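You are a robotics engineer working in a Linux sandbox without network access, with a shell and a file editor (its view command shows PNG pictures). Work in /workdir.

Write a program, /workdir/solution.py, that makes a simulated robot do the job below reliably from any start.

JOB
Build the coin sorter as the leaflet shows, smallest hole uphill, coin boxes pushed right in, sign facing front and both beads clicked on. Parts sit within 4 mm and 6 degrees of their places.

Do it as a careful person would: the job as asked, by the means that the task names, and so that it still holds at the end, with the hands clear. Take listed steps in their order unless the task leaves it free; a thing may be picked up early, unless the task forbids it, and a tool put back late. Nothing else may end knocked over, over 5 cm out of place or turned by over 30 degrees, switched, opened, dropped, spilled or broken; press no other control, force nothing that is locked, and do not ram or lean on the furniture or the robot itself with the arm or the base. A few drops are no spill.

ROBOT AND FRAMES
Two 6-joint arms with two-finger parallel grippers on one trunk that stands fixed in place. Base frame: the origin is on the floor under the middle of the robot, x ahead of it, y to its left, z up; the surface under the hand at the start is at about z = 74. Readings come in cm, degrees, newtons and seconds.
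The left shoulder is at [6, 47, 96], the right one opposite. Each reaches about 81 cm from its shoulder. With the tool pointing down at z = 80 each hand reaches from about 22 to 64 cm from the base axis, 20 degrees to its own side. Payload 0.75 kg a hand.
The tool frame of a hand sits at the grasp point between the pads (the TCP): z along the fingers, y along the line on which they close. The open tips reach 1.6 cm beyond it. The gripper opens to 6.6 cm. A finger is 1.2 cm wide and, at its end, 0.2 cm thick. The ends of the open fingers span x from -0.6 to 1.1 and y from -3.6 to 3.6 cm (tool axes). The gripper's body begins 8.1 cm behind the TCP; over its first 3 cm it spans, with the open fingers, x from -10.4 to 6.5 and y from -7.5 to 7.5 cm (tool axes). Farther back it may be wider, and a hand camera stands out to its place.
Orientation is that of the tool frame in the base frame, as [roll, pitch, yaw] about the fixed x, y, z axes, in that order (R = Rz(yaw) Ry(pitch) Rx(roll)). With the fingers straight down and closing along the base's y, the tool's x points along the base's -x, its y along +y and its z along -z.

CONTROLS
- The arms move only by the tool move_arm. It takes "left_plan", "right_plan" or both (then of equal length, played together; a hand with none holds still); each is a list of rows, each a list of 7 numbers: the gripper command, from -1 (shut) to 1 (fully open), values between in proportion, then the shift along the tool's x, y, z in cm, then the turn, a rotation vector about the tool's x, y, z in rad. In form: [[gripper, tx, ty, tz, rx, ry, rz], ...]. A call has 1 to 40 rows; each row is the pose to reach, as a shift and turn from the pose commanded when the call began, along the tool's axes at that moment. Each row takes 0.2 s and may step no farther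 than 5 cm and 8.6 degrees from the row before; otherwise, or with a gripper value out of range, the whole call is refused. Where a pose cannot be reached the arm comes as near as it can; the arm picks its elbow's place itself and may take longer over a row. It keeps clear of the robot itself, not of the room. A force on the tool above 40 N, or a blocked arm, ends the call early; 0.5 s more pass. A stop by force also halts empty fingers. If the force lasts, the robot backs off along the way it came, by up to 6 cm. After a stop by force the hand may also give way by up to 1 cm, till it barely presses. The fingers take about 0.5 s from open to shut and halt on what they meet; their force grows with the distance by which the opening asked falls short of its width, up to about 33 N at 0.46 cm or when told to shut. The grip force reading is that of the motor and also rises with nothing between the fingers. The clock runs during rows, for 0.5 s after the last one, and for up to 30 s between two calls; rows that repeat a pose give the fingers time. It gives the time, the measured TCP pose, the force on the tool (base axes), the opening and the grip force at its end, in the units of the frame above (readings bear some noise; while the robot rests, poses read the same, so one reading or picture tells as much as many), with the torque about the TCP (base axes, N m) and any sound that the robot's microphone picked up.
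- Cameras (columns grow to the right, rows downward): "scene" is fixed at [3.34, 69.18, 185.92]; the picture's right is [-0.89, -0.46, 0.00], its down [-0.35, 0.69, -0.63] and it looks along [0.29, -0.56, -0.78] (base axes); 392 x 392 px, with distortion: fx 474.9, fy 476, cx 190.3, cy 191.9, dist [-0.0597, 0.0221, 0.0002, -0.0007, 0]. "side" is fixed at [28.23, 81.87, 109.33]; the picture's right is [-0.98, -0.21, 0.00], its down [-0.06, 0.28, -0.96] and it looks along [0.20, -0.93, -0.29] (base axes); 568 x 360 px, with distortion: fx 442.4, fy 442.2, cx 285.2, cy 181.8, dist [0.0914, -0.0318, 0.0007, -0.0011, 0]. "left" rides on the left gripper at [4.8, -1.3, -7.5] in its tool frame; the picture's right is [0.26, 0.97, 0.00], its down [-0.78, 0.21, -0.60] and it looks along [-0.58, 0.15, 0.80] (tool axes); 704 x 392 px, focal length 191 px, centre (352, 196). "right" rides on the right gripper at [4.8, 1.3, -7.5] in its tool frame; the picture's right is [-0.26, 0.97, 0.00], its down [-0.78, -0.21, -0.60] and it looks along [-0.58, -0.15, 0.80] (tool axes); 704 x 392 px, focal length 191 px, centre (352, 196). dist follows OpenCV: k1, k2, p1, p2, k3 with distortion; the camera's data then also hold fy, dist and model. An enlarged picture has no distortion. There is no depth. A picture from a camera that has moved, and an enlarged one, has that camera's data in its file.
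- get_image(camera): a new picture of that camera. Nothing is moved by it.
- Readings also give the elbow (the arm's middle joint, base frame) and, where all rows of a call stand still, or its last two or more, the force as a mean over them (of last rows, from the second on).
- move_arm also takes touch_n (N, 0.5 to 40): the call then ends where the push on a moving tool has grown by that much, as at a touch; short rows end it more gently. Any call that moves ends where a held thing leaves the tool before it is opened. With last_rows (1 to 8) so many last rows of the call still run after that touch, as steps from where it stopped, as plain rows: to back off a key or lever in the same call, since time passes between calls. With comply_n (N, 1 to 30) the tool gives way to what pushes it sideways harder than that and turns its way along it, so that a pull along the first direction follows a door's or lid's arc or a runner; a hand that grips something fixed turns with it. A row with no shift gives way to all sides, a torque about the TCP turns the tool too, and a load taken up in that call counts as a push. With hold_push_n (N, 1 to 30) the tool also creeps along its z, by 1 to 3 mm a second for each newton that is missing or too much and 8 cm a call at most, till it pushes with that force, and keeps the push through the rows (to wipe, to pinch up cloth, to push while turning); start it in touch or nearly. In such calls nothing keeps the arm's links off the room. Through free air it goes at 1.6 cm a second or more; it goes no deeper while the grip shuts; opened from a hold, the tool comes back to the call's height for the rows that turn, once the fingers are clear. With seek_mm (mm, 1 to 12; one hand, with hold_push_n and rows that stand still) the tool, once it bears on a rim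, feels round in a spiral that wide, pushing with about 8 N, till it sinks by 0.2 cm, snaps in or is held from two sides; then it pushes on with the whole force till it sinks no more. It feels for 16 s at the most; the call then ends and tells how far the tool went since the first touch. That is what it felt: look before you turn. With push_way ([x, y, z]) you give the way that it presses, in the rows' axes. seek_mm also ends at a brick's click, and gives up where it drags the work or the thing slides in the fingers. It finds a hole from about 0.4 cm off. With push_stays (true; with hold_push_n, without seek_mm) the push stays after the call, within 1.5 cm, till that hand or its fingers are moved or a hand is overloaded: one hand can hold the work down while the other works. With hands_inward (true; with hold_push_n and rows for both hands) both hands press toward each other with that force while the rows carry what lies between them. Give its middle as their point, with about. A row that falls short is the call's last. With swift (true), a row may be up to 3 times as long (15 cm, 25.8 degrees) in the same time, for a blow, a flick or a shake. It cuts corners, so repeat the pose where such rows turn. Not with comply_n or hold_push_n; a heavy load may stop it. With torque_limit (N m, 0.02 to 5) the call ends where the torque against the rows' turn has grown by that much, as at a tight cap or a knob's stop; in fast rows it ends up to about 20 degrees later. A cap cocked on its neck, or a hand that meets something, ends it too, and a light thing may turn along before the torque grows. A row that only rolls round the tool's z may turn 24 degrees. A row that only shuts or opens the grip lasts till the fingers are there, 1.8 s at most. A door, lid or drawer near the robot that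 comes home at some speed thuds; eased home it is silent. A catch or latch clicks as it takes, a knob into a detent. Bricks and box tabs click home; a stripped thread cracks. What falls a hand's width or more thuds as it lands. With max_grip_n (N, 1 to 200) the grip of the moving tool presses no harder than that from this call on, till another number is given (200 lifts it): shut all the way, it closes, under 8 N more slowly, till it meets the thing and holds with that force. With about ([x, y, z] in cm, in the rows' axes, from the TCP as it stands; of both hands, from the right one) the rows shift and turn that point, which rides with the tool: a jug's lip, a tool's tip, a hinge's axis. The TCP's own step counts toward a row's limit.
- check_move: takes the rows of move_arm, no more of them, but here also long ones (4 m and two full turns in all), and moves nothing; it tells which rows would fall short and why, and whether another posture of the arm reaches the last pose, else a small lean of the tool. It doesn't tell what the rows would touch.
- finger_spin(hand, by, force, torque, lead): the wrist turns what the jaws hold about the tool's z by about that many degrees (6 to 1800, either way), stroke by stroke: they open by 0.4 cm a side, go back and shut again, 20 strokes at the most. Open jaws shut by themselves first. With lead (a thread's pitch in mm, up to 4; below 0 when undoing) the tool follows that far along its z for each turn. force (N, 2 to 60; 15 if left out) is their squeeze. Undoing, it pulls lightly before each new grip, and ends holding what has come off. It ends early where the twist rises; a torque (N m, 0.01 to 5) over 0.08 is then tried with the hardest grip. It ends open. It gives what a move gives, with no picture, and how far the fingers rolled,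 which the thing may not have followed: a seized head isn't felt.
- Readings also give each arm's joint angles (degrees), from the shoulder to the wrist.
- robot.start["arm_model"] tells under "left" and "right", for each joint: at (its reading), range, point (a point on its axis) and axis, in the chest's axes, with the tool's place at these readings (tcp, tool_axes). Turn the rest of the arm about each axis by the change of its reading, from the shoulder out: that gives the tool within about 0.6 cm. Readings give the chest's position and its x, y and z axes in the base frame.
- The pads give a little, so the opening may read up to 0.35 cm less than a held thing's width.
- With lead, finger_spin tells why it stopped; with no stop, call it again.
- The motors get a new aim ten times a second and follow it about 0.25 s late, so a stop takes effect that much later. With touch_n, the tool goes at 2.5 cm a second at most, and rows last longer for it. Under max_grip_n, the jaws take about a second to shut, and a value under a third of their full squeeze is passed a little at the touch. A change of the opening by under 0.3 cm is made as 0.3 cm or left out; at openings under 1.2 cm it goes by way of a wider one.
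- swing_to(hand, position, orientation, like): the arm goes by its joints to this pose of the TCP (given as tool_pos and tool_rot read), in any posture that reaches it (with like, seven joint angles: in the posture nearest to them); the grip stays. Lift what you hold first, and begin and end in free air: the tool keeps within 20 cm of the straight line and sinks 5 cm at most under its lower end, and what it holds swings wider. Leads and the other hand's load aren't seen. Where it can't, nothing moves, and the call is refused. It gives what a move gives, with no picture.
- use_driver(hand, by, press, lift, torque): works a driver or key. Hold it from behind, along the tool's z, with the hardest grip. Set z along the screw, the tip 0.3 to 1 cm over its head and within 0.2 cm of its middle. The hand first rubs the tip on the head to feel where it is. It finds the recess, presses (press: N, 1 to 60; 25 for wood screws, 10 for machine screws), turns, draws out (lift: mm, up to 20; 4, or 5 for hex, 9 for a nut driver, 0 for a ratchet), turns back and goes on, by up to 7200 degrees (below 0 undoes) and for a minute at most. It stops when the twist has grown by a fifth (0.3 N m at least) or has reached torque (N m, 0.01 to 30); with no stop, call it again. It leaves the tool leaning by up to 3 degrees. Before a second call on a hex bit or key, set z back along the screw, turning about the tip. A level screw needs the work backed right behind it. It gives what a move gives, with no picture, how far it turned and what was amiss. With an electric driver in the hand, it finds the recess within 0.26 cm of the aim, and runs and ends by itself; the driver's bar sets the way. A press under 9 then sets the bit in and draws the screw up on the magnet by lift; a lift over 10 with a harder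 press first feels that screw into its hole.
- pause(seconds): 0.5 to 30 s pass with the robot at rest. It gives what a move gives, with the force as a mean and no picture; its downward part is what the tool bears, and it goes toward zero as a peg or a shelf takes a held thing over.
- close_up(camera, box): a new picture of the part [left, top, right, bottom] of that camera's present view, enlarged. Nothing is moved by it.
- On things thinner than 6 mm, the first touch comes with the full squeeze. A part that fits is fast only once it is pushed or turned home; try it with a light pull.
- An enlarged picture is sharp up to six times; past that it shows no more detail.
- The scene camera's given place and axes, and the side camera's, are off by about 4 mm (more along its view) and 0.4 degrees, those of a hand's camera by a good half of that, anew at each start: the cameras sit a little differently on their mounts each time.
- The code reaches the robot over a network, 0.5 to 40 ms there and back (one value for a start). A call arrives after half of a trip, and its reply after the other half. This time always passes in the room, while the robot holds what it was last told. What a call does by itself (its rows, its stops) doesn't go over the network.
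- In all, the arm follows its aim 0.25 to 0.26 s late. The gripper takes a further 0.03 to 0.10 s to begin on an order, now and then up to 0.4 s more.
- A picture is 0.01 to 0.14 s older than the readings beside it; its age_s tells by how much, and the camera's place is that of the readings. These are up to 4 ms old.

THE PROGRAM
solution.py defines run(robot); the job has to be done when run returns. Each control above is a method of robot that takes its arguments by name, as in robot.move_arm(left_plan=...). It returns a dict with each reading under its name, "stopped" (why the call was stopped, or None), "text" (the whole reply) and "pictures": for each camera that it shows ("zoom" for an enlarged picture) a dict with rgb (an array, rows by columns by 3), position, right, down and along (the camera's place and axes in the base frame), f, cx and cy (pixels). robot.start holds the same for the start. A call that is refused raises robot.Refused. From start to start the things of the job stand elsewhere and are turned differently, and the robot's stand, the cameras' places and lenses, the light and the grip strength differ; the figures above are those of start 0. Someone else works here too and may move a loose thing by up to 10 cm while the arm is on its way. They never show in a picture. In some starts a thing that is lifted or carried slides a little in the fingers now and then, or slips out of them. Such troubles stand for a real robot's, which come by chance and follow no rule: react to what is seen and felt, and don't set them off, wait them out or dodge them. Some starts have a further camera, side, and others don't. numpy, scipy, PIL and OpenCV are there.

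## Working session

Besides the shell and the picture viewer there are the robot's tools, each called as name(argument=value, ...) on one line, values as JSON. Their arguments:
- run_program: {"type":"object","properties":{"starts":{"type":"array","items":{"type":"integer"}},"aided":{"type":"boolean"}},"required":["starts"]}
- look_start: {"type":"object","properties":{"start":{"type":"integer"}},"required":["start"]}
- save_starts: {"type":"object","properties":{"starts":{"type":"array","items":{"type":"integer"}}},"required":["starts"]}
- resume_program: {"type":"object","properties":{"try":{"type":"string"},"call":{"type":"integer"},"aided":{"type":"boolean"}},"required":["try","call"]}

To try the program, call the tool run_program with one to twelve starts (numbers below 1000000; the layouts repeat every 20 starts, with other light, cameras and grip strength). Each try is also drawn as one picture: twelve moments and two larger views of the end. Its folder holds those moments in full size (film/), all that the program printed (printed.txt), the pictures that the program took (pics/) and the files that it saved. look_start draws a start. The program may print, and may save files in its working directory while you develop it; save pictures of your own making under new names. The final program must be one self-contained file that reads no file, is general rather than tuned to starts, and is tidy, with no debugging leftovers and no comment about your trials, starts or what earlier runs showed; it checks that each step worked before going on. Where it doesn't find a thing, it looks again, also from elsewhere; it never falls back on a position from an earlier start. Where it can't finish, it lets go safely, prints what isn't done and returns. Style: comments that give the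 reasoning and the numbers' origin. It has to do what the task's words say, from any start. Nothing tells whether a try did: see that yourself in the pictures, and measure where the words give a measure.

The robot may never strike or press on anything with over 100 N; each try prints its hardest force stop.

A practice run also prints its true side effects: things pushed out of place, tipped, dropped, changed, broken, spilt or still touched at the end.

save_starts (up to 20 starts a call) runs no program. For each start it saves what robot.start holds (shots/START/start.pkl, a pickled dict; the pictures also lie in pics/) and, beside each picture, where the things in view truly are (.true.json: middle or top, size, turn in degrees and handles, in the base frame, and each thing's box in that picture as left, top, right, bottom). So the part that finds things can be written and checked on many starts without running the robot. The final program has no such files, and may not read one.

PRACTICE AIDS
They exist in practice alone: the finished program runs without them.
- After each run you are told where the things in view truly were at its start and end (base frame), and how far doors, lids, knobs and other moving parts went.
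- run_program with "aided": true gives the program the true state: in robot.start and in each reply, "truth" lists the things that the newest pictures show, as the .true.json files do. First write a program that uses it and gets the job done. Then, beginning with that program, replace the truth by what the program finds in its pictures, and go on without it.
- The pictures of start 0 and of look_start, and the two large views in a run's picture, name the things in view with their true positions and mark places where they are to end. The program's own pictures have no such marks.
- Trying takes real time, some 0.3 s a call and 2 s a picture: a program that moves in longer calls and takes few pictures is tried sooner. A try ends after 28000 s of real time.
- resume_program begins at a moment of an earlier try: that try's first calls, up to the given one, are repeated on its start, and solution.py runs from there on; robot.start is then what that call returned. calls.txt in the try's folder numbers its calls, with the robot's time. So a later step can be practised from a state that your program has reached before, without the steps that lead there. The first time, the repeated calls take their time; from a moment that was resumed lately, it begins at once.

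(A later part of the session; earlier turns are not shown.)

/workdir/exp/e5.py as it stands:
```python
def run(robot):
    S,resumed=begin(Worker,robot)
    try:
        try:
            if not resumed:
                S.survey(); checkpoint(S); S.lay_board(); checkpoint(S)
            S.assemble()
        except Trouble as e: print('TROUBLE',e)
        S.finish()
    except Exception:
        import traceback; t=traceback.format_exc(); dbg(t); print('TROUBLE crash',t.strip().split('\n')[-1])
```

```bash
cd /workdir; cat src/40_chain.py src/45_arm.py src/48_kit.py
```

```text
# --------------------------------------------------------------------------------------
# The arms.
# --------------------------------------------------------------------------------------


class Chain:
    """The geometry of one arm, from robot.start["arm_model"]. Joint angles are in rad."""

    def __init__(self, model, chest):
        self.live = np.flatnonzero(norm(model["axis"], axis=1) > 0.5)
        axes = np.array(model["axis"])[self.live] @ chest[:3, :3].T
        self.axes = axes / norm(axes, axis=1, keepdims=True)
        self.points = apply(chest, np.array(model["point"])[self.live])
        self.at = np.array(model["at"])[self.live] * DEG
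        self.range = np.array(model["range"])[self.live] * DEG
        self.tool = chest @ pose(model["tcp"], Rotation.from_matrix(np.array(model["tool_axes"]).T).as_matrix())
        self.shoulder, elbow, wrist = self.points[[1, 2, 4]]
        self.length = norm(elbow - self.shoulder) + norm(wrist - elbow)
        self.hand_length = norm(self.tool[:3, 3] - wrist)

    def forward(self, q):
        """The tool's pose, its twist (base axes, about the TCP) for a turn of each joint, and the joints' places."""
        R, p, axes, points = np.eye(3), np.zeros(3), np.empty((6, 3)), np.empty((6, 3))
        for k in range(6):
            axes[k], points[k] = R @ self.axes[k], R @ self.points[k] + p
            R = R @ cv2.Rodrigues(self.axes[k] * (q[k] - self.at[k]))[0]
            p = points[k] - R @ self.points[k]
        T = pose(p, R) @ self.tool
        return T, np.r_[np.cross(axes, T[:3, 3] - points).T, axes.T], points

    def solve(self, T, q):
        """The joint angles near q that give the tool pose T, or None."""
        scale = np.array([1, 1, 1, 20, 20, 20])
        for _ in range(25):
            here, J, _ = self.forward(q)
            gap, J = difference(T, here) * scale, J * scale[:, None]
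            if norm(gap) < 2e-3:
                return q
            step = np.linalg.solve(J.T @ J + 0.01 * np.eye(6), J.T @ gap)
            q = q + step * min(1, 0.4 / norm(step))
        return None

    def posture(self, T):
        """The joint angles for T with the elbow up and the wrist bent downward, as at the start, or None."""
        q = np.array([40, 20, 90, 0, 60, 40]) * DEG
        begin = self.forward(q)[0]
        for share in (0.35, 0.7, 1):
            q = self.solve(nudged(begin, share * difference(T, begin)), q)
            if q is None:
                return None
        if q[4] < 0:
            q = q * [1, 1, 1, 1, -1, 1] + [0, 0, 0, np.pi, 0, np.pi]
        return (q + np.pi) % (2 * np.pi) - np.pi

    def easy(self, q):
        """Whether q is well within the ranges and away from a straight wrist, where the arm would thrash."""
        return (q is not None and np.all(q > self.range[:, 0] + 5 * DEG) and np.all(q < self.range[:, 1] - 5 * DEG)
                and q[4] > 15 * DEG)

    def stretch(self, T):
        """How far the wrist is from the shoulder at tool pose T."""
        return norm(T[:3, 3] - self.hand_length * T[:3, 2] - self.shoulder)
class Trouble(Exception):
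    """A step did not go as meant; it may be tried again."""


DOWN = turn("y", 180)                 # fingers straight down, closing along y
PINCH = np.array([0.35, 0, 0.9])      # the middle of the patch on which the tapered fingers bear, in tool axes
OPENING = 6.6
STRETCH = 59.4                        # farthest wrist from the shoulder that is planned; the arm ends at 60.6

# From slow sweeps of each joint: how far it trails its command by friction, and its stiffness in N cm per rad.
FRICTION = np.array([0.14, 0.85, 0.38, 0.16, 0.18, 0.15]) * DEG
STIFFNESS = np.array([5.0, 2.1, 5.5, 2.5, 2.5, 0.5]) * 100 / DEG
# How far the joints may truly lie from their readings; together this makes the 2 to 6 degrees that are stated.
JOINT_DOUBT = np.array([0.7, 0.8, 0.8, 2.0, 2.5, 2.0]) * DEG


def grip_pose(point, lean, yaw=0.0):
    """The tool pose that pinches a point. At yaw 0 it closes along y and points down and, by lean, along +x."""
    return shift(*point) @ turn("z", yaw) @ turn("y", -lean) @ DOWN @ shift(*-PINCH)


def axes_pose(position, *axes):
    return pose(position, Rotation.from_matrix(np.array(axes).T).as_matrix())


class Arm:
    """One arm. It keeps apart the pose that is commanded, the one that is read, and the true one (self.hand)."""

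    def __init__(self, robot, name):
        self.robot, self.name, self.other = robot, name, None
        self.held = self.plan = None   # the part in the fingers, and where it is going
        self.side = 1 if name == "left" else -1
        start = robot.start
        self.chain = Chain(start["arm_model"][name], axes_pose(start["chest position"], *start["chest axes"]))
        self.hand = Frame(name + " hand", shape=hand_shape(-1.3 * self.side))
        self.fingers = [Frame("finger", self.hand, shape=finger_shape(side)) for side in (-1, 1)]
        self.pads = Frame("pads", self.hand, shift(*PINCH))   # what is held hangs on this frame
        self.links = [Frame("link", shape=plain_block((-3.5, 3.5), (-3.5, 3.5), (-3, 33))) for _ in range(2)]
        self.sightings, self.weights, self.clicks = [], None, 0
        self.read(start)
        picture = start["pictures"][name]
        camera = axes_pose(picture["position"], picture["right"], picture["down"], picture["along"])
        self.camera = Frame("camera", self.hand, inv(self.reading) @ camera)
        self.wide = View(picture["rgb"], picture["f"], picture["cx"], picture["cy"], self.camera)
        self.grip, self.trail, self.heading = 1.0, np.zeros(6), np.zeros(6)
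        self.forget_aim()

    # ---- where the hand truly is

    def read(self, reply):
        turned = Rotation.from_euler("xyz", reply[self.name + "_tool_rot"], degrees=True)
        self.reading = pose(reply[self.name + "_tool_pos"], turned.as_matrix())
        # The joint readings are rounded to 0.1 degree, a millimetre at the hand; the tool's pose is finer.
        coarse = np.array(reply[self.name + "_joint angles"])[self.chain.live] * DEG
        fine = self.chain.solve(self.reading, coarse)
        self.q = coarse if fine is None else fine
        self.opening = reply[self.name + "_grip_width"]
        self.hand.put(nudged(self.reading, self.error(self.q)))
        for finger, side in zip(self.fingers, (-1, 1)):
            finger.local = shift(y=side * self.opening / 2)
        joints = self.chain.forward(self.q)[2][[1, 2, 4]]
        for link, a, b in zip(self.links, joints, joints[1:]):
            link.put(pose(a, Rotation.align_vectors([b - a], [[0, 0, 1]])[0].as_matrix()))

    def kinship(self, q, J):
        """How the hand's error at posture q goes together with that at each sighting (a Gaussian process)."""
        postures, jacobians = (np.array([s[k] for s in self.sightings]) for k in (0, 1))
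        alike = np.exp(-np.sum((postures - q) ** 2, 1) / (2 * 0.6 ** 2))[:, None, None]
        joints = J * JOINT_DOUBT ** 2 @ jacobians.transpose(0, 2, 1)
        return np.hstack((0.75 + 0.25 * alike) * joints + alike * np.diag(slack(0.3, 0.4) ** 2))

    def error(self, q):
        """The twist from the read to the true pose at posture q, as the sightings so far suggest."""
        return self.kinship(q, self.chain.forward(q)[1]) @ self.weights if self.sightings else np.zeros(6)

    def sighted(self):
        """Takes the hand's pose, just fitted to a picture, as true. The newest sighting is met exactly."""
        self.sightings = [s for s in self.sightings if norm(s[0] - self.q) > 8 * DEG][-30:]
        self.sightings.append((self.q, self.chain.forward(self.q)[1], difference(self.hand.world(), self.reading)))
        noise = np.r_[np.tile(slack(0.15, 0.25), len(self.sightings) - 1), slack(0.005, 0.01)]
        K = np.vstack([self.kinship(q, J) for q, J, _ in self.sightings]) + np.diag(noise ** 2)
        self.weights = np.linalg.solve(K, np.concatenate([s[2] for s in self.sightings]))

    def strangeness(self):
        """From 0 at a posture that was sighted to 1 at one that is 30 degrees or more from all of them."""
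        return min([norm(s[0] - self.q) / (30 * DEG) for s in self.sightings] + [1])

    def true_pose(self, q):
        return nudged(self.chain.forward(q)[0], self.error(q))

    def joints_for(self, T, near=None):
        """The joint readings at which the hand is truly at T, or None."""
        q = self.chain.posture(T) if near is None else near
        for _ in range(2):
            q = None if q is None else self.chain.solve(nudged(T, -self.error(q)), q)
        return q

    # ---- moving

    def friction_and_sag(self, q):
        """The shoulder's friction and sag grow with the hand's distance from it (measured at 30 and 52 cm)."""
        beyond = norm((self.chain.forward(q)[0][:3, 3] - self.chain.shoulder)[:2]) - 30
        shoulder = np.array([0, DEG, 0, 0, 0, 0])
        return FRICTION + 0.014 * beyond * shoulder, -(0.5 + 0.02 * beyond) * shoulder

    def forget_aim(self):
        """At the start and after a stop, the commanded pose is only known to be one that holds the arm here."""
        self.aim_q = self.q + self.friction_and_sag(self.q)[1]
        self.aim, self.trail = self.chain.forward(self.aim_q)[0], np.zeros(6)

    def send(self, poses, **options):
        """Plays commanded poses as rows, with further rows between them where a step would be too long."""
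        steps, last = [], self.aim
        for T in poses:
            gap = difference(T, last)
            count = int(max(norm(gap[:3]) / 4.5, norm(gap[3:]) / (7.5 * DEG))) + 1
            steps += [nudged(last, gap * k / count) for k in range(1, count + 1)]
            last = T
        for first in range(0, len(steps), 20):   # 20 rows turn by 150 degrees at most, so their vectors stay unique
            rows = [[self.grip, *to_twist(inv(self.aim) @ T).tolist()] for T in steps[first:first + 20]]
            try:
                reply = self.robot.move_arm(**{self.name + "_plan": rows}, **options)
            except self.robot.Refused as refusal:
                raise Trouble(f"a move was refused: {refusal}") from refusal
            self.aim = steps[first:first + 20][-1]
            self.read(reply)
            self.other.read(reply)
            self.clicks += "snap" in reply["text"] or "click" in reply["text"]
            if reply["stopped"]:
                self.forget_aim()
                raise Trouble(f"the {self.name} arm was stopped: {reply['stopped']}")

    def follow(self, path, learn=0.0):
        """Goes through joint readings, each joint being led by its friction in the way that it is to move.

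        learn: how much of the miss at the end is put down to the command; only for moves through free air.
        """
        poses, reached = [], self.q
        for n, q in enumerate(path):
            friction, sag = self.friction_and_sag(q)
            moves = np.abs(q - reached) > 0.04 * DEG
            self.heading = np.where(moves, np.sign(q - reached), 0.6 * np.sign(self.heading))
            lead = sag + self.trail + friction * self.heading
            if n == 0:   # the friction is taken up before anything is to move
                poses.append(self.chain.forward(reached + lead)[0])
            reached = np.where(moves, q, reached)
            self.aim_q = q + lead
            poses.append(self.chain.forward(self.aim_q)[0])
        self.send(poses + poses[-1:])
        miss = path[-1] - self.q
        self.trail = self.trail + learn * np.where((np.abs(self.heading) == 1) | (np.abs(miss) > 0.1 * DEG), miss, 0)

    def press(self, T, force):
        """Bears on something at the true pose T with a force (N, base axes).

        The joints are springs of unlike stiffness, so a command that is merely too deep would also push sideways.
        Each joint is instead wound up by just its share of the force.
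        """
        q = self.line(T, 5)[-1]
        friction, sag = self.friction_and_sag(q)
        wound = self.chain.forward(q)[1][:3].T @ force / STIFFNESS
        aim = q + sag + self.trail + wound + np.clip(3 * wound, -friction, friction)
        poses = [self.chain.forward(self.aim_q + share * (aim - self.aim_q))[0] for share in (0.33, 0.67, 1, 1)]
        self.aim_q = aim
        self.send(poses)

    def line(self, T, step, start=None):
        """Joint readings along the straight line from the hand's true pose to T."""
        start, q, path = self.hand.world() if start is None else start, self.q, []
        gap = difference(T, start)
        count = int(max(norm(gap[:3]), norm(gap[3:]) * 25) / step) + 1
        for k in range(1, count + 1):
            q = self.joints_for(nudged(start, gap * k / count), q)
            if q is None:
                raise Trouble(f"the {self.name} arm cannot reach")
            path.append(q)
        return path

    def move(self, T, step=1.0, **how):
        self.follow(self.line(T, step), **how)

    def miss(self, T, point):
        """How far a point (tool axes) lies from where the hand's pose T would put it, along the base axes."""
        return apply(self.hand.world(), point) - apply(T, point)

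    def settle(self, T, point, within, axes=np.eye(3), tries=8):
        """Brings a point (tool axes) to where the pose T puts it, within so much along each of the axes' columns.

        A move lands with a scatter of about half a millimetre, so it is repeated until one lands well.
        """
        for _ in range(tries):
            if (np.all(np.abs(self.miss(T, point) @ axes) < within)
                    and norm(difference(T, self.hand.world())[3:]) < 0.6 * DEG):
                return
            self.move(T, learn=0.45)

    def set_opening(self, width, **options):
        self.grip = float(np.clip(2 * width / OPENING - 1, -1, 1))
        self.send([self.aim] * 2, **options)

    def shut(self, squeeze):
        self.set_opening(0, max_grip_n=squeeze)
        for _ in range(4):   # under a limit the fingers shut slowly
            before = self.opening
            self.send([self.aim])
            if abs(self.opening - before) < 0.03:
                break

    # ---- looking

    def picture(self, points=None, margin=0.0):
        """A picture from the hand's camera: the whole, or enlarged round some points with a margin in cm."""
        size = np.array([self.wide.width, self.wide.height])
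        if points is not None:
            seen = apply(inv(self.camera.world()), points)
            pixels, rim = self.wide.project(seen), margin * self.wide.f / np.maximum(seen[:, 2:], 3)
            low, high = np.clip((pixels - rim).min(0), 0, size), np.clip((pixels + rim).max(0), 0, size)
            share = max(np.max((high - low) / size), 1 / 6)   # there is no more detail past six times
        if points is None or share > 0.8:
            picture = self.robot.get_image(camera=self.name)["pictures"][self.name]
        else:
            corner = np.clip((low + high - share * size) / 2, 0, size - share * size)
            box = np.r_[corner, corner + share * size].astype(int).tolist()
            picture = self.robot.close_up(camera=self.name, box=box)["pictures"]["zoom"]
        return View(picture["rgb"], picture["f"], picture["cx"], picture["cy"], self.camera)

    def find_camera(self):
        """The camera sits some millimetres off its stated place; the outline of the fingers tells how.

        At a single opening, a finger's inner edge can pass for its outline, so three are fitted together.
        """
        sights = []
        for width in (1.6, 4.0, OPENING):
            self.set_opening(width)
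            fingers = [Frame("finger", self.hand, finger.local, finger.shape) for finger in self.fingers]
            sights.append((self.picture(), fingers, fingers))
        stated = self.camera.local.copy()
        fit = Fit(sights, {self.camera: slack(0.25, 0.25)}).search([self.camera], keep=6)
        dbg("camera", tw(difference(self.camera.local, stated)), fit.agreement())
        if fit.agreement()[0] < 0.7:
            self.camera.local = stated
        return fit.agreement()[0] >= 0.7
# --------------------------------------------------------------------------------------
# Where each part is packed, where it belongs, and how it is handled.
# --------------------------------------------------------------------------------------

ROUND = tuple(range(0, 360, 15))
LYING = 1.0   # a part that merely lies somewhere is lowered on to its place from this height
HOVER = 1.8   # room round a part at its first stop: in a posture not yet sighted, the hand may be over 1 cm off


@dataclass
class Spot:
    """A place for a part on a tray or on the board."""
    support: Frame
    local: np.ndarray
    engage: float = 0.3         # how far from there the part first meets what guides or holds it
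    way: tuple = (0, 0, -1)     # the way in
    aside: tuple = (0, 0, 0)    # a part comes and goes this far to the side, away from a close neighbour

    def world(self):
        return self.support.world() @ self.local

    def outward(self, distance):
        return -distance * self.support.world()[:3, :3] @ self.way

    def stop(self):
        """The shift from the spot to where a part stops first on coming, and last on going."""
        return shift(*self.outward(self.engage + HOVER) + self.support.world()[:3, :3] @ self.aside)

    def turned(self, degrees):
        return replace(self, local=self.local @ turn("z", degrees))


@dataclass
class Handling:
    kind: str
    width: float                # between the fingers
    points: list                # where it may be pinched, best first
    leans: range                # how far the tool may lean from the vertical, best first
    yaw: float                  # 0: the fingers close along the part's y; 90: along its x
    turns: tuple                # turns about z that leave it the same
    tip: tuple                  # the point that goes in first
    within: tuple               # how near that point has to be to the way in, along the board's x, y and z
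    push: float = 4.0           # newtons with which it is pressed home
    gap: float = 2.4            # how much wider than the part the fingers open
    squeeze: float = 200.0      # newtons of grip at most; 200 is no limit
    details: tuple = ()         # points that the other hand takes enlarged pictures of

    def fits(self, opening):
        """Whether shut fingers at this opening are on the part. Their pads are said to give by up to 0.35 cm."""
        return self.width - 0.35 < opening < self.width + 0.2


SOCKET = Handling("socket", 2.2, [(POST_X, -POST_Y, 2.2)], [50], 0, (0,), (0, 0, 0), (0, 0, 0), gap=3.0)


class Part(Frame):
    def __init__(self, name, shape, how, packed, home, paint=None):
        super().__init__(name, packed.support, packed.local, shape)
        self.how, self.packed, self.home, self.spot, self.paint = how, packed, home, packed, paint
        self.done = False

    def lay(self, spot):
        self.parent, self.local, self.spot = spot.support, spot.local.copy(), spot

    def loose(self):
        """Whether it just lies on a tray, where it may be moved about, rather than in a holder."""
        return self.parent is not self.home.support and self.parent is self.spot.support and self.spot.engage <= LYING


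def kit(left, right, board):
    """All parts in the leaflet's order, from the left and the right tray to the board."""
    how = Handling("wall", CARD, [(0, y, 3.4) for y in (0, -2.5, -5)], range(20, 55, 5), 90, (0, 180),
                   (0, 0, -TAB), (0.03, 0.12, 0.15))
    parts = [Part("stop wall", wall_shape(), how, Spot(right, shift(0, 0, 0.6 + TAB), TAB),
                  Spot(board, shift(WALL_X, 0, 0), TAB, aside=(-HOVER, 0, 0)))]

    # From right to left, so that the slots that both arms reach stay free for passing ribs on.
    for k, y in ((4, 5), (3, 0), (2, -10), (1, 10), (0, -5)):
        how = Handling("rib", CARD, [(x, 0, rib_top(k) - 2.4) for x in (0, -1.2)], range(25, 60, 5), 0, (0, 180),
                       (0, 0, -TAB), (0.12, 0.03, 0.15))
        parts.append(Part(f"rib {k + 1}", rib_shape(k), how, Spot(left, shift(11, y, 0.6 + TAB), TAB),
                          Spot(board, shift(0, rib_y(k), 0), TAB, aside=(-HOVER, 0, 0))))

    # The ramp lies on the downhill edges of the beds, and its low end is left 1 mm short of the stop.
    how = Handling("ramp", 3.8, [(0, y, 0.45) for y in (0.9, 1.5, -4.0)], range(10, 55, 5), 90, (0,),
                   (0, 0, 0), (0.05, 0.08, 0.15), push=2.0, gap=2.0, squeeze=20.0)
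    home = shift(0, 1.78, rib_top(2) - 1 + SLOPE * (1.78 + CARD / 2)) @ turn("x", TILT)
    parts.append(Part("ramp", ramp_shape(), how, Spot(right, shift(-5.5, 0, 1.2), LYING), Spot(board, home, 1.1)))

    how = Handling("rail", CARD, [(0, y, 3.05 + SLOPE * y) for y in (0, -2.6, -5.2, -7.8)], range(20, 60, 5), 90, (0,),
                   (0, 0, 0), (0.05, 0.08, 0.2), gap=1.8)
    for name, x, side in (("back rail", 10.6, 1), ("front rail", 15.4, -1)):
        parts.append(Part(name, rail_shape(), how, Spot(right, shift(x, -0.85, 4.62), 3.2),
                          Spot(board, shift(side * RAIL_X, 0, rib_top(2) - NOTCH), 2 * NOTCH)))

    how = Handling("block", 4.4, [(0, 0, 1.3)], range(10, 50, 5), 0, (0, 180), (0, 0, 0), (0.05, 0.05, 0.15),
                   push=2.0, gap=1.6, squeeze=20.0)
    parts.append(Part("slot block", block_shape(), how, Spot(left, shift(-11.8, 6, FLOOR) @ turn("z", 90), LYING),
                      Spot(board, shift(0, SEAT_Y, rib_top(2) - NOTCH + SEAT_Z - 0.6), 0.8)))

    # The boxes are thin and a full grip crushes them. The green one goes first: its place on the tray is the nearest
    # to the right arm. Each starts 4.5 mm above the board, half of the room that the rail leaves in the lowest bay.
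    how = Handling("box", 1.8, [(-5.5, 0, 1.7)], range(30, 60, 5), 0, (0,), (4.5, 0, 0), (0.2, 0.05, 0.15),
                   push=1.0, gap=1.4, squeeze=8.0)
    for colour, bay, y in (("green", 2, -10.2), ("blue", 3, 3.4), ("yellow", 1, 10.2), ("red", 0, -3.4)):
        home = Spot(board, shift(WALL_X - CARD / 2 - 4.5, rib_y(bay + 0.5), 0), 9.35, (0.999, 0, -0.048))
        parts.append(Part(colour + " box", box_shape(), how, Spot(left, shift(-0.4, y, FLOOR), LYING), home, colour))

    how = Handling("post", 0.8, [(0, 0, 15.5), (0, 0, 17)], range(45, 85, 5), 0, ROUND, (0, 0, 0), (0.06, 0.06, 0.2),
                   details=((0, 0, 0),))
    for name, side in (("left post", 1), ("right post", -1)):
        parts.append(Part(name, post_shape(), how, Spot(right, shift(20.5, -5 * side, FLOOR), 3.4),
                          Spot(board, shift(POST_X, side * POST_Y, 0), 3.4)))

    how = Handling("sign", 1.6, [(0, y, 2.8) for y in (0, -2, -4.5, -5.5)], range(10, 65, 5), 90, (0,),
                   (0, 0, 0), (0.07, 0.07, 0.2), push=2.0, details=((0, -POST_Y, 0), (0, POST_Y, 0)))
    parts.append(Part("sign", sign_shape(), how, Spot(right, shift(5, 0, FLOOR), LYING),
                      Spot(board, shift(POST_X, 0, COLLAR), POST_LENGTH - COLLAR)))

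    how = Handling("bead", 1.8, [(0, 0, 1.1)], range(50, 10, -5), 0, ROUND, (0, 0, 0), (0.06, 0.06, 0.15),
                   details=((0, 0, 0),))
    for name, side, y in (("right bead", -1, -9), ("left bead", 1, -3)):
        home = Spot(board, shift(POST_X, side * POST_Y, POST_LENGTH - BEAD_HOLE), BEAD_HOLE)
        parts.append(Part(name, bead_shape(), how, Spot(left, shift(-11.8, y, FLOOR), LYING), home, "red"))
    return parts
```

```bash
cd /workdir; cat src/50_scene.py src/60_steps.py src/90_run.py
```

```text
# --------------------------------------------------------------------------------------
# The table with all that is on it: keeping clear of it, and finding it in pictures.
# --------------------------------------------------------------------------------------


class Obstacles:
    """The boxes round some frames' shapes, for distances to points."""

    def __init__(self, frames, wide_berth=()):
        boxes = [(frame.world(), low, high) for frame in frames for low, high in frame.shape.bounds]
        boxes += [(frame.world(), low - 1.5, high + 1.5) for frame in wide_berth for low, high in frame.shape.bounds]
        self.axes = np.array([T[:3, :3] for T, _, _ in boxes])
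        self.middles = np.array([apply(T, (low + high) / 2) for T, low, high in boxes])
        self.halves = np.array([(high - low) / 2 for _, low, high in boxes])

    def distances(self, points, which=slice(None)):
        beyond = np.abs((points - self.middles[which, None]) @ self.axes[which]) - self.halves[which, None]
        return norm(np.maximum(beyond, 0), axis=2) + np.minimum(beyond.max(2), 0)

    def clearance(self, points, enough=4.0):
        middle = (points.min(0) + points.max(0)) / 2
        near = self.distances(middle[None])[:, 0] < norm(points - middle, axis=1).max() + enough
        return min(self.distances(points, near).min(), enough) if near.any() else enough


def finger_skin(arm, opening):
    return np.vstack([f.shape.skin + [0, side * opening / 2, 0] for f, side in zip(arm.fingers, (-1, 1))])


def swept(arm, poses):
    """The room that a hand takes up at some poses."""
    return Obstacles([Frame("hand", None, T @ inv(arm.hand.world()) @ frame.world(), frame.shape)
                      for T in poses for frame in (arm.hand, *arm.fingers)])


def watching_pose(target, azimuth, elevation, distance, ahead):
    """The tool pose whose camera sees a target in the given direction, 'ahead' degrees ahead of the fingers' axis."""
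    way = apply(turn("z", azimuth) @ turn("y", elevation), (1, 0, 0))
    return shift(*(target - distance * way)) @ turn("z", azimuth) @ turn("y", elevation + ahead - 90) @ DOWN @ shift(
        -4.8, 0, 7.5)


class Scene:
    def __init__(self, robot):
        self.left, self.right = self.arms = Arm(robot, "left"), Arm(robot, "right")
        self.left.other, self.right.other = self.right, self.left
        # Until they are found, the trays and the board are put in the middle of the part of the table where each
        # is searched for: ahead of the left arm, of the robot's middle and of the right arm.
        self.left_tray = Frame("left tray", None, shift(47, 20, TABLE), left_tray_shape())
        self.right_tray = Frame("right tray", None, shift(40, -40, TABLE), right_tray_shape())
        self.board = Frame("board", None, shift(50, -10, TABLE + BOARD), board_shape())
        self.parts = kit(self.left_tray, self.right_tray, self.board)
        # The robot's own stand, and the back of the table from 5 cm behind the left tray, where the leaflet leans.
        self.room = [Frame("table", None, None, plain_block((18, 120), (-120, 120), (0, TABLE))),
                     Frame("stand", None, None, plain_block((-30, 18), (-70, 70), (79.5, 83.3))),
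                     Frame("back", self.left_tray, None, plain_block((21.5, 60), (-50, 20), (0, 12))),
                     Frame("back", self.left_tray, None, plain_block((26, 60), (-50, 20), (12, 30)))]

    def things(self):
        return [self.left_tray, self.right_tray, self.board, *self.parts]

    def on(self, support):
        return [thing for thing in self.things() if support in thing.chain()]

    # ---- moving among things

    def obstacles(self, arm, but=None, other_arm=True):
        frames = [thing for thing in self.things() if thing is not but and arm.hand not in thing.chain()]
        other = [arm.other.hand, *arm.other.fingers, *arm.other.links] if other_arm else []
        return Obstacles(frames + self.room, other)

    def travel(self, arm, goal, may_ask=True):
        """Takes the hand, with what it holds, to a true pose: up and back as far as need be, across, and down.

        may_ask: where the way is tight, the other arm may be parked first.
        """
        end = arm.joints_for(goal)
        if not arm.chain.easy(end):
            raise Trouble(f"the {arm.name} arm cannot reach")
        obstacles, start = self.obstacles(arm), arm.hand.world()
        skins = [arm.hand.shape.skin, finger_skin(arm, arm.opening)]
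        if arm.held:
            skins.append(apply(inv(start) @ arm.held.world(), arm.held.shape.skin))
        skin = np.vstack(skins)
        ends = [(apply(T, skin), obstacles.clearance(apply(T, skin))) for T in (start, goal)]

        def length(a, b):
            return 45 * norm((a - b)[:3]) + 20 * norm((a - b)[3:])   # about the hand's way in cm

        def shortfall(a, b):
            """3 cm of room are wanted, except near the ends, where there may not be so much."""
            worst = 0
            for q in np.linspace(a, b, int(length(a, b) / 2.5) + 2):
                points = apply(arm.true_pose(q), skin)
                wanted = min([3.0] + [room - 0.3 + 0.2 * norm(points - at, axis=1).max() for at, room in ends])
                worst = max(worst, wanted - obstacles.clearance(points))
            return worst

        def waypoints(T, q):
            inward = np.r_[(arm.chain.shoulder - T[:3, 3])[:2], 0]
            found = [(q, 0)]
            for up, back in ((4, 0), (9, 0), (3, 8), (9, 6), (15, 3), (15, 12), (21, 8), (21, 18)):
                above = shift(*(back * inward / norm(inward) + [0, 0, up])) @ T
                via = arm.joints_for(above, q) if arm.chain.stretch(above) < STRETCH else None
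                if arm.chain.easy(via):
                    found.append((via, shortfall(q, via)))
            return found

        best = shortfall(arm.q, end), [end]
        if best[0] > 0:
            routes = itertools.product(waypoints(start, arm.q), waypoints(goal, end))
            for (a, bad_a), (b, bad_b) in sorted(routes, key=lambda r: length(arm.q, r[0][0]) + length(
                    r[0][0], r[1][0]) + length(r[1][0], end)):
                if max(bad_a, bad_b) < best[0]:
                    best = min(best, (max(bad_a, bad_b, shortfall(a, b)), [a, b, end]), key=lambda found: found[0])
        if best[0] > 1 and may_ask and not arm.other.held:
            self.park(arm.other, may_ask=False)
            return self.travel(arm, goal, may_ask=False)
        if best[0] > 2:
            raise Trouble(f"the {arm.name} arm finds no free way")
        # Each leg starts and ends slowly, since the arm follows a quarter of a second late and would cut corners.
        path = []
        for a, b in zip([arm.q] + best[1], best[1]):
            if length(a, b) > 0:
                count = int(length(a, b) / 2.6) + 3
                path += [a + (b - a) * (1 - np.cos(np.pi * k / count)) / 2 for k in range(1, count + 1)]
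        arm.follow(path or [end], learn=0.8)

    def park(self, arm, may_ask=True):
        """Takes a hand back toward its shoulder, high above its tray."""
        self.travel(arm, grip_pose((34, 33 * arm.side, TABLE + 27), 15, -10 * arm.side), may_ask)

    def make_way(self, arm, poses):
        """Parks the other hand if it is near any of this hand's coming poses."""
        other = arm.other
        skin = apply(other.hand.world(), np.vstack([other.hand.shape.skin, finger_skin(other, other.opening)]))
        if swept(arm, poses).clearance(skin, 6) < 6:
            self.park(other)

    def station(self, arm, target, azimuths, elevations, distances, ahead, keep_off=None, visible=()):
        """The first pose with a view of the target that a hand can take with room to spare, or None.

        keep_off: the room that the other hand is going to need. visible: points that nothing may hide.
        """
        obstacles, things = self.obstacles(arm), self.obstacles(arm.other, other_arm=False)
        skin = np.vstack([arm.hand.shape.skin, finger_skin(arm, OPENING)])
        for distance, elevation, azimuth in itertools.product(distances, elevations, azimuths):
            T = watching_pose(target, azimuth, elevation, distance, ahead)
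            points, lens = apply(T, skin), (T @ arm.camera.local)[:3, 3]
            rays = [point + np.arange(2, distance)[:, None] * (lens - point) / distance for point in visible]
            if (arm.chain.stretch(T) < STRETCH - 2 and obstacles.clearance(points) >= 4
                    and (keep_off is None or keep_off.clearance(points, 7) >= 7)
                    and all(things.clearance(ray) > 0.5 and keep_off.clearance(ray) > 0.3 for ray in rays)
                    and arm.chain.easy(arm.joints_for(T))):
                return T
        return None

    def stand_at(self, arm, station):
        if norm(difference(station, arm.hand.world()) / slack(2, 5)) > 1:
            self.travel(arm, station)
        if not arm.held and arm.grip < 1:
            arm.set_opening(OPENING)

    # ---- looking

    def sight(self, arm, counted, points=None, margin=0.0):
        """A new picture, with all that may hide things in it and the things whose edges count."""
        drawn = self.things() + arm.fingers + [arm.other.hand, *arm.other.fingers, *arm.other.links]
        return arm.picture(points, margin), drawn, counted

    def kept(self, arm, sights):
        """Hangs a hand's sights on a stand-in for it, so that the hand may move on. Gives the stand-in."""
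        stand_in = Frame("stand-in", None, arm.hand.world())
        for view, drawn, _ in sights:
            view.camera = Frame("camera", stand_in, arm.camera.local)
            drawn[:] = [Frame(f.name, stand_in, f.local, f.shape) if f in arm.fingers else f for f in drawn]
        return stand_in

    def bearing(self, arm, support, sight):
        """Finds a hand's true pose from its picture of a tray or the board with what stands on it."""
        strange, things = arm.strangeness(), self.on(support)
        sights = [(*sight[:2], things)]
        # A hand that has stood still since it was last sighted is where it was; any change is then the support's.
        hand = slack(0.2 + 0.7 * strange, 0.4 + 2 * strange) if strange > 0.005 else slack(0.06, 0.12)

        def borne_out(fit):
            """The share of the edges that are seen, leaving out the loose part that fits worst: it may be gone."""
            loose = [[thing for thing in things if thing is not part] for part in things[1:] if part.loose()]
            return max(fit.agreement(some)[0] for some in [things] + loose)

        # The trays and the board lie loose, and each part that is drawn out or set in may shift them a little.
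        fit = Fit(sights, {arm.hand: hand, support: slack((0.15, 0.15, 0), (0, 0, 0.4))})
        if strange > 0.3 or borne_out(fit.refine()) < 0.68:
            fit.undo()
            fit.search([arm.hand])
        share = borne_out(fit)
        if fit.agreement()[1] > 150 and (share < 0.6 or fit.surprise() > 25):
            # That explains the picture badly: something may have given the support a shove.
            self.report("bearing doubtful", fit)
            found = arm.hand.local.copy(), support.local.copy()
            fit.undo()
            shoved = Fit(sights, {arm.hand: hand, support: slack((1.5, 1.5, 0), (0, 0, 5))})
            if borne_out(shoved.search([support, arm.hand], count=5000)) > share - 0.02:
                fit = shoved
            else:
                arm.hand.local, support.local = found
        self.report("bearing", fit)
        if borne_out(fit) < 0.52 or fit.agreement()[1] < 40 or fit.surprise() > 25:
            fit.undo()
            raise Trouble(f"the {support.name} is not where it was")
        arm.sighted()

    def overviews(self, arm, middle):
        """Takes a hand to one view of a place on the table after another, yielding at each."""
        outward = np.arctan2(*(middle - arm.chain.shoulder)[1::-1]) / DEG
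        for azimuth, elevation, distance in ((0.5, 58, 36), (1, 50, 42), (0, 68, 40), (0.5, 45, 34)):
            azimuths = azimuth * outward * np.array([1, 0.5, 1.5])
            station = self.station(arm, middle, azimuths, (elevation, elevation + 8), [distance], 14)
            if station is not None:
                self.stand_at(arm, station)
                yield

    def find_support(self, arm, support, spread, turned=5):
        """Searches the table for a tray or the board, within about so many cm and degrees of where it is taken to be."""
        expected, things = support.local, self.on(support)
        for _ in self.overviews(arm, apply(expected, support.shape.middle)):
            sight = arm.picture(), things + arm.fingers, things
            hand, doubt, finds = arm.hand.local, 0.4 + 0.6 * arm.strangeness(), []
            free = {support: slack((spread, spread, 0), (0, 0, turned)), arm.hand: slack(doubt, 2.4 * doubt)}
            # A search goes by the edges that are in view from where it starts, so it is started from several places.
            for x, y in itertools.product((0, -spread, spread), repeat=2):
                support.local, arm.hand.local = shift(x, y) @ expected, hand
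                fit = Fit([sight], free).search([support, arm.hand], count=8000, keep=5)
                self.report("find " + support.name, fit)
                share, total = fit.agreement()
                finds.append((share * (total > 100), support.local, arm.hand.local))
                if finds[-1][0] > 0.72:
                    break
            share, support.local, arm.hand.local = max(finds, key=lambda find: find[0])
            if share > 0.55:   # a right fit shows 0.7 to 0.9 of its edges, a wrong one about 0.4
                return arm.sighted()
            support.local, arm.hand.local = expected, hand
        raise Trouble(f"the {support.name} was not found")

    def is_seen(self, part, fit, least):
        """Whether a fit's last picture shows at least such a share of a part's edges and, on a tray, its colour."""
        share, total = fit.agreement([part])
        coloured = not (part.paint and part.loose()) or fit.sights[-1][0].paint_of(part) == part.paint
        return share >= least and total > 8 and coloured

    def find_loose(self, arm, part):
        """Looks for a part that lay on a tray, within the 10 cm by which someone may have moved it."""
        tray = part.parent
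        others = Obstacles([other for other in self.on(tray)[1:] if other is not part])

        def plausible():
            return self.is_seen(part, fit, 0.55) and others.clearance(apply(part.world(), part.shape.skin)) > -0.3

        for _ in self.overviews(arm, apply(part.world(), part.shape.middle)):
            sight = self.sight(arm, [part], apply(part.world(), part.shape.points), 11)
            self.bearing(arm, tray, sight)
            fit = Fit([sight], {part: slack((5, 5, 0.1), (0.5, 0.5, 12))}).search([part], plausible, count=12000, keep=10)
            self.report("find " + part.name, fit)
            if plausible():
                part.lay(replace(part.spot, local=part.local))
                return
            fit.undo()
        raise Trouble(f"the {part.name} was not found")

    def take_stock(self, arm, tray):
        """Finds a tray afresh, and each loose part that is no longer where it was on it."""
        self.find_support(arm, tray, 4)
        missing = []
        for part in self.on(tray)[1:]:
            if part.loose():
                sight = self.sight(arm, self.on(tray), apply(part.world(), part.shape.points), 5)
                fit = Fit([sight], {arm.hand: slack(0.2, 0.4), part: slack((0.2, 0.2, 0.03), (0.5, 0.5, 2))}).refine(8)
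                self.report("stock " + part.name, fit)
                if not self.is_seen(part, fit, 0.62):
                    missing.append((fit.agreement([part])[0], part))
                fit.undo()
        for _, part in sorted(missing, key=lambda entry: entry[0]):
            self.find_loose(arm, part)

    def survey(self):
        for arm in self.arms:
            raised = shift(z=max(0, TABLE + 28 - arm.hand.world()[2, 3])) @ arm.hand.world()   # well above the posts
            if arm.chain.stretch(raised) < STRETCH:
                arm.move(raised, step=2, learn=0.8)
            if not (arm.find_camera() or arm.find_camera()):
                print(f"The {arm.name} camera does not show its fingers well; going by its stated place.")
        # Both arms see the board, which ties together what each finds on its own side.
        self.find_support(self.right, self.right_tray, 7)
        self.find_support(self.right, self.board, 7)
        self.find_support(self.left, self.board, 0.3, 0.7)
        self.find_support(self.left, self.left_tray, 7)
# --------------------------------------------------------------------------------------
# Choosing the arm, the grip and, where neither arm reaches both ends, a place to pass a part on.
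# --------------------------------------------------------------------------------------

RELAY = 8.0   # what it costs to set a part down on its way, on the scale of end_cost()
BACK = 6.0    # the hand looks from this far back along its fingers before it takes hold, and after it has let go


@dataclass
class Plan:
    arm: Arm
    grip: np.ndarray      # the tool's pose in the part's frame
    source: Spot          # both are turned to the side of the part that is taken for its front
    target: Spot
    cost: float


class Planner(Scene):
    def end_cost(self, arm, part, obstacles, spot, grip):
        """What speaks against holding a part so at one end of its way; infinite if it cannot be done."""
        hold = spot.world() @ grip
        poses = hold, hold @ shift(z=-BACK), shift(*spot.outward(spot.engage + 0.5)) @ hold, spot.stop() @ hold
        if max(arm.chain.stretch(T) for T in poses) > STRETCH + 1.5:
            return np.inf
        fingers = finger_skin(arm, min(part.how.width + part.how.gap, OPENING))
        between = [*poses, hold @ shift(z=-BACK / 2), shift(*spot.outward(spot.engage / 2)) @ hold]
        finger_room = min(obstacles.clearance(apply(T, fingers)) for T in between)
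        body_room = min(obstacles.clearance(apply(T, arm.hand.shape.skin)) for T in between)
        if finger_room < 0.1 or body_room < 0.6:
            return np.inf
        first = arm.joints_for(hold)
        postures = [first] + [arm.joints_for(T, first) for T in poses[1:] if first is not None]
        if not all(arm.chain.easy(q) for q in postures):
            return np.inf
        stretch = max(arm.chain.stretch(arm.chain.forward(q)[0]) for q in postures)
        if stretch > STRETCH:
            return np.inf
        bend = min(q[4] for q in postures) / DEG
        # The weights make any one of these, at its limit, count about as much as a relay.
        return (0.15 * max(0, stretch - 53) ** 2 + 8 * max(0, stretch - 58.6) + 8 * max(0, 0.6 - finger_room)
                + 2 * max(0, 2.2 - body_room) ** 2 + 0.1 * max(0, 30 - bend))

    def plan(self, arm, part, source, target):
        """The best way for one arm to bring a part from one spot to another, or None."""
        how, obstacles, best = part.how, self.obstacles(arm, but=part, other_arm=False), None
        body = Obstacles([Frame("body", shape=arm.hand.shape)])

        def best_side(spot, grip):
            return min(((self.end_cost(arm, part, obstacles, spot.turned(t), grip), spot.turned(t)) for t in how.turns),
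                       key=lambda option: option[0])

        for (i, point), (j, lean) in itertools.product(enumerate(how.points), enumerate(how.leans)):
            grip, liking = grip_pose(point, lean, how.yaw), 1.0 * i + 0.3 * j
            if best and liking >= best.cost or body.clearance(apply(inv(grip), part.shape.skin)) < 0.5:
                continue
            take = best_side(source, grip)
            if take[0] < np.inf:
                put = best_side(target, grip)
                if liking + take[0] + put[0] < (best.cost if best else np.inf):
                    best = Plan(arm, grip, take[1], put[1], liking + take[0] + put[0])
        return best

    def rests(self, part):
        """Free spots where a part may be left, for the other arm or for another grip."""
        alike = [other for other in self.parts if other.how.kind == part.how.kind and other is not part]
        spots = [other.home for other in alike if part.how.kind in ("rib", "box")]
        if part.how.kind == "box":
            spots += [other.packed for other in alike + [part]]
        if part.how.kind == "bead":
            spots.append(Spot(self.board, shift(0, SEAT_Y + 1.2, rib_top(2) - NOTCH + SEAT_Z + 1.8)))   # on the block
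        return [spot for spot in spots if norm((spot.world() - part.world())[:3, 3]) > 1
                and Obstacles(alike).clearance(apply(spot.world(), part.shape.skin)) > 0.3]

    def next_leg(self, part):
        """The plan that brings a part home, or else to a rest from which an arm can."""
        here = replace(part.spot, local=part.local)
        options = [(plan.cost, plan) for plan in (self.plan(arm, part, here, part.home) for arm in self.arms) if plan]
        if not options or min(cost for cost, _ in options) > RELAY:
            for rest in self.rests(part):
                firsts = [plan for plan in (self.plan(arm, part, here, rest) for arm in self.arms) if plan]
                seconds = [plan for plan in (self.plan(arm, part, rest, part.home) for arm in self.arms if firsts) if plan]
                options += [(first.cost + second.cost + RELAY, first) for first in firsts for second in seconds]
        if not options:
            raise Trouble(f"no arm can bring the {part.name} to its place")
        return min(options, key=lambda option: option[0])[1]

    def rehearse(self, place):
        """What the whole build would cost with the board at a place; infinite if it cannot be done there."""
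        board, before = self.board.local, [(part, part.spot, part.local) for part in self.parts]
        self.board.local, cost = place, 0
        try:
            for tray in (self.left_tray, self.right_tray):
                if Obstacles([tray]).clearance(apply(place @ shift(z=-1), self.board.shape.skin)) < 0.8:
                    return np.inf
            for part in self.parts:
                while not same_place(part.spot, part.home):
                    plan = self.next_leg(part)
                    cost += plan.cost
                    part.lay(plan.target)
            return cost
        except Trouble:
            return np.inf
        finally:
            self.board.local = board
            for part, spot, local in before:
                part.parent, part.spot, part.local = spot.support, spot, local

    def best_board_place(self):
        """Where the board should lie, or None if it is well where it is.

        Only at about 48 cm ahead do the arms reach its back and still have room to push the boxes in at its front.
        """
        x, y, z = self.board.local[:3, 3]
        places = [None] * int(abs(x - 48) < 2) + [shift(ahead, y + left, z) for ahead, left in (
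            (48, 0), (47, 0), (48.5, -2.5), (49.2, -1.8), (48, 1.5), (46, 0), (49.2, 0))]
        costs = []
        for place in places:
            costs.append(self.rehearse(self.board.local if place is None else place) + 10 * (place is not None))
            dbg("rehearsed", None if place is None else place[:2, 3], costs[-1])
            if costs[-1] < 105:   # with every part within easy reach, the build costs 70 to 90
                break
        return places[int(np.argmin(costs))]


def same_place(a, b):
    return a.support is b.support and norm((a.local - b.local)[:3, 3]) < 0.1
def run(robot):
    worker = Worker(robot)
    try:
        worker.survey()
        worker.lay_board()
        worker.assemble()
    except Trouble as trouble:
        print(f"Giving up: {trouble}.")
    worker.finish()
```

```bash
cd /workdir; cat dev/build.py dev/b.sh dev/s.py dev/p.sh dev/t15.py; ls dev; cat dev/e5.py 2>/dev/null | head -100
```

```text
import sys,glob
# build.py [exp file] [last prefix]: concatenates the sources (and an experiment's run) into solution.py
fs=sorted(glob.glob('/workdir/src/[0-9]*.py'))
if len(sys.argv)>2: fs=[f for f in fs if f.split('/')[-1][:2]<=sys.argv[2]]
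parts=[open(f).read().strip('\n') for f in fs]
if len(sys.argv)>1: parts+=[open(f).read() for f in sys.argv[1].split(',')]
open('/workdir/solution.py','w').write('\n\n\n'.join(parts).rstrip('\n')+'\n')
compile(open('/workdir/solution.py').read(),'solution.py','exec')
#!/bin/bash
# b.sh EXP UPTO [RUNDIR CALL]
cd /workdir; echo "UPTO=$2" > exp/_st.py
if [ -n "$3" ]; then d=$(ls -d runs/$3*); python3 - $d $4 >> exp/_st.py <<'PY'
import sys,json,glob
d,n=sys.argv[1],int(sys.argv[2]); st=d.split('_')[1]
print('STATE=',repr(json.load(open(d+'/state%04d.json'%n)))); print('START0=',repr(json.load(open(sorted(glob.glob('runs/*_%s/start.json'%st))[-1]))))
PY
fi
python3 dev/build.py exp/hooks.py,exp/_st.py,exp/$1.py 85
import sys,glob,re,numpy as np
# s.py RUN...: one line per try: legs with number of attempts, big in-hand moves, doubtful bearings, sounds, troubles
for pat in sys.argv[1:]:
  for d in sorted(glob.glob('/workdir/runs/%s*'%pat)):
    try: L=open(d+'/log.txt').read().split('\n')
    except Exception: continue
    out=[]; cur=None; last=''
    for l in L:
        if l.startswith('=='):
            w=l.split(); k=w.index('lean') if 'lean' in w else 3; cur=[''.join(x[:3] for x in w[1:k-1])+w[k-1][0].upper(),0,[]]; out.append(cur)
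        elif cur is None: cur=['start',0,[]]; out.append(cur)
        if l.startswith('settled'): cur[1]+=1
        m=re.search(r'#(\d+) search.*pads\[([^\]]*)\]',l)
        if m:
            v=np.array(m.group(2).split(),float)
            if np.hypot(v[0],v[2])>.5 or abs(v[4])>3: cur[2].append('slide#%s(%.1f,%.1f,%.0f)'%(m.group(1),v[0],v[2],v[4]))
        if 'doubtful' in l: cur[2].append('dbt'+l.split()[0])
        if 'TEXT' in l and 'snap' not in l: cur[2].append(l.strip()[5:90])
        if l.startswith(('TROUBLE','Mishap')): cur[2].append('!!'+l[8:100])
        if l.startswith(('The coin','Not done')): cur[2].append(l[:40])
        if l.startswith('-- check'): last=l[14:]
    print(d.split('/')[-1],'['+last+']',' '.join(c[0]+('x%d'%c[1] if c[1]>1 else '')+(str(c[2]).replace("'",'').replace('"','') if c[2] else '') for c in out if c[1]>1 or c[2] or c is out[-1]))
#!/bin/bash
grep -v -e '#.* bearing' -e '#.* locate' -e lifted -e '#.* work' -e "#.* search" -e "#.* check" -e '^opening' -e '^pushed' /workdir/runs/$1*/log.txt | cut -c1-${2:-170}
import sys,re,pickle,glob,numpy as np
np.set_printoptions(precision=2,suppress=True,linewidth=200,floatmode='fixed',sign=' ')
inv=np.linalg.inv
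for pat in sys.argv[1:]:
 for d in sorted(glob.glob('/workdir/runs/%s*'%pat)):
    try: L=open(d+'/log.txt').read()
    except Exception: continue
    if '== sign' not in L: continue
    L=L[L.index('== sign'):].split('bead')[0].split('\n'); print(d,L[0]); last=''
    for l in L:
        if l.startswith((' in','settled')): last=l
        m=re.search(r'#(\d+) work sign',l)
        if m and last.startswith((' in 5.2',' in 4.1',' in 3.1')):
            rec=pickle.load(open(d+'/fit%03d.pkl'%int(m.group(1)),'rb')); F=dict(rec['views'][-1][2]); B=inv(F['board']); S=B@F['sign']; out=[]
            for name,y in (('left post',7.5),('right post',-7.5)):
                P=B@F[name]; tip=(P@[0,0,18.5,1])[:3]; hole=(S@[0,y,0,1])[:3]
                out+=['lean',tip[:2]-[6.9,y],'hole-tip',(hole-tip)[:2],'z %.2f |'%hole[2]]
            print('  #'+m.group(1),last[:8],*out); last=''
b.sh
build.py
ends.py
feas.py
feas2.py
left.json
left_cams.pkl
lib.py
lib0.py
m_base.py
m_box.py
m_box2.py
m_left.py
m_right.py
mont.py
ov.py
p.sh
plot.py
rect.py
right.json
right_cams.pkl
right_cams2.pkl
s.py
t1.py
t10.py
t11.py
t12.py
t13.py
t14.py
t15.py
t16.py
t2.py
t3.py
t4.py
t5.py
t6.py
t7.py
t8.py
t9.py
view0.py
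why.py
why2.py
```

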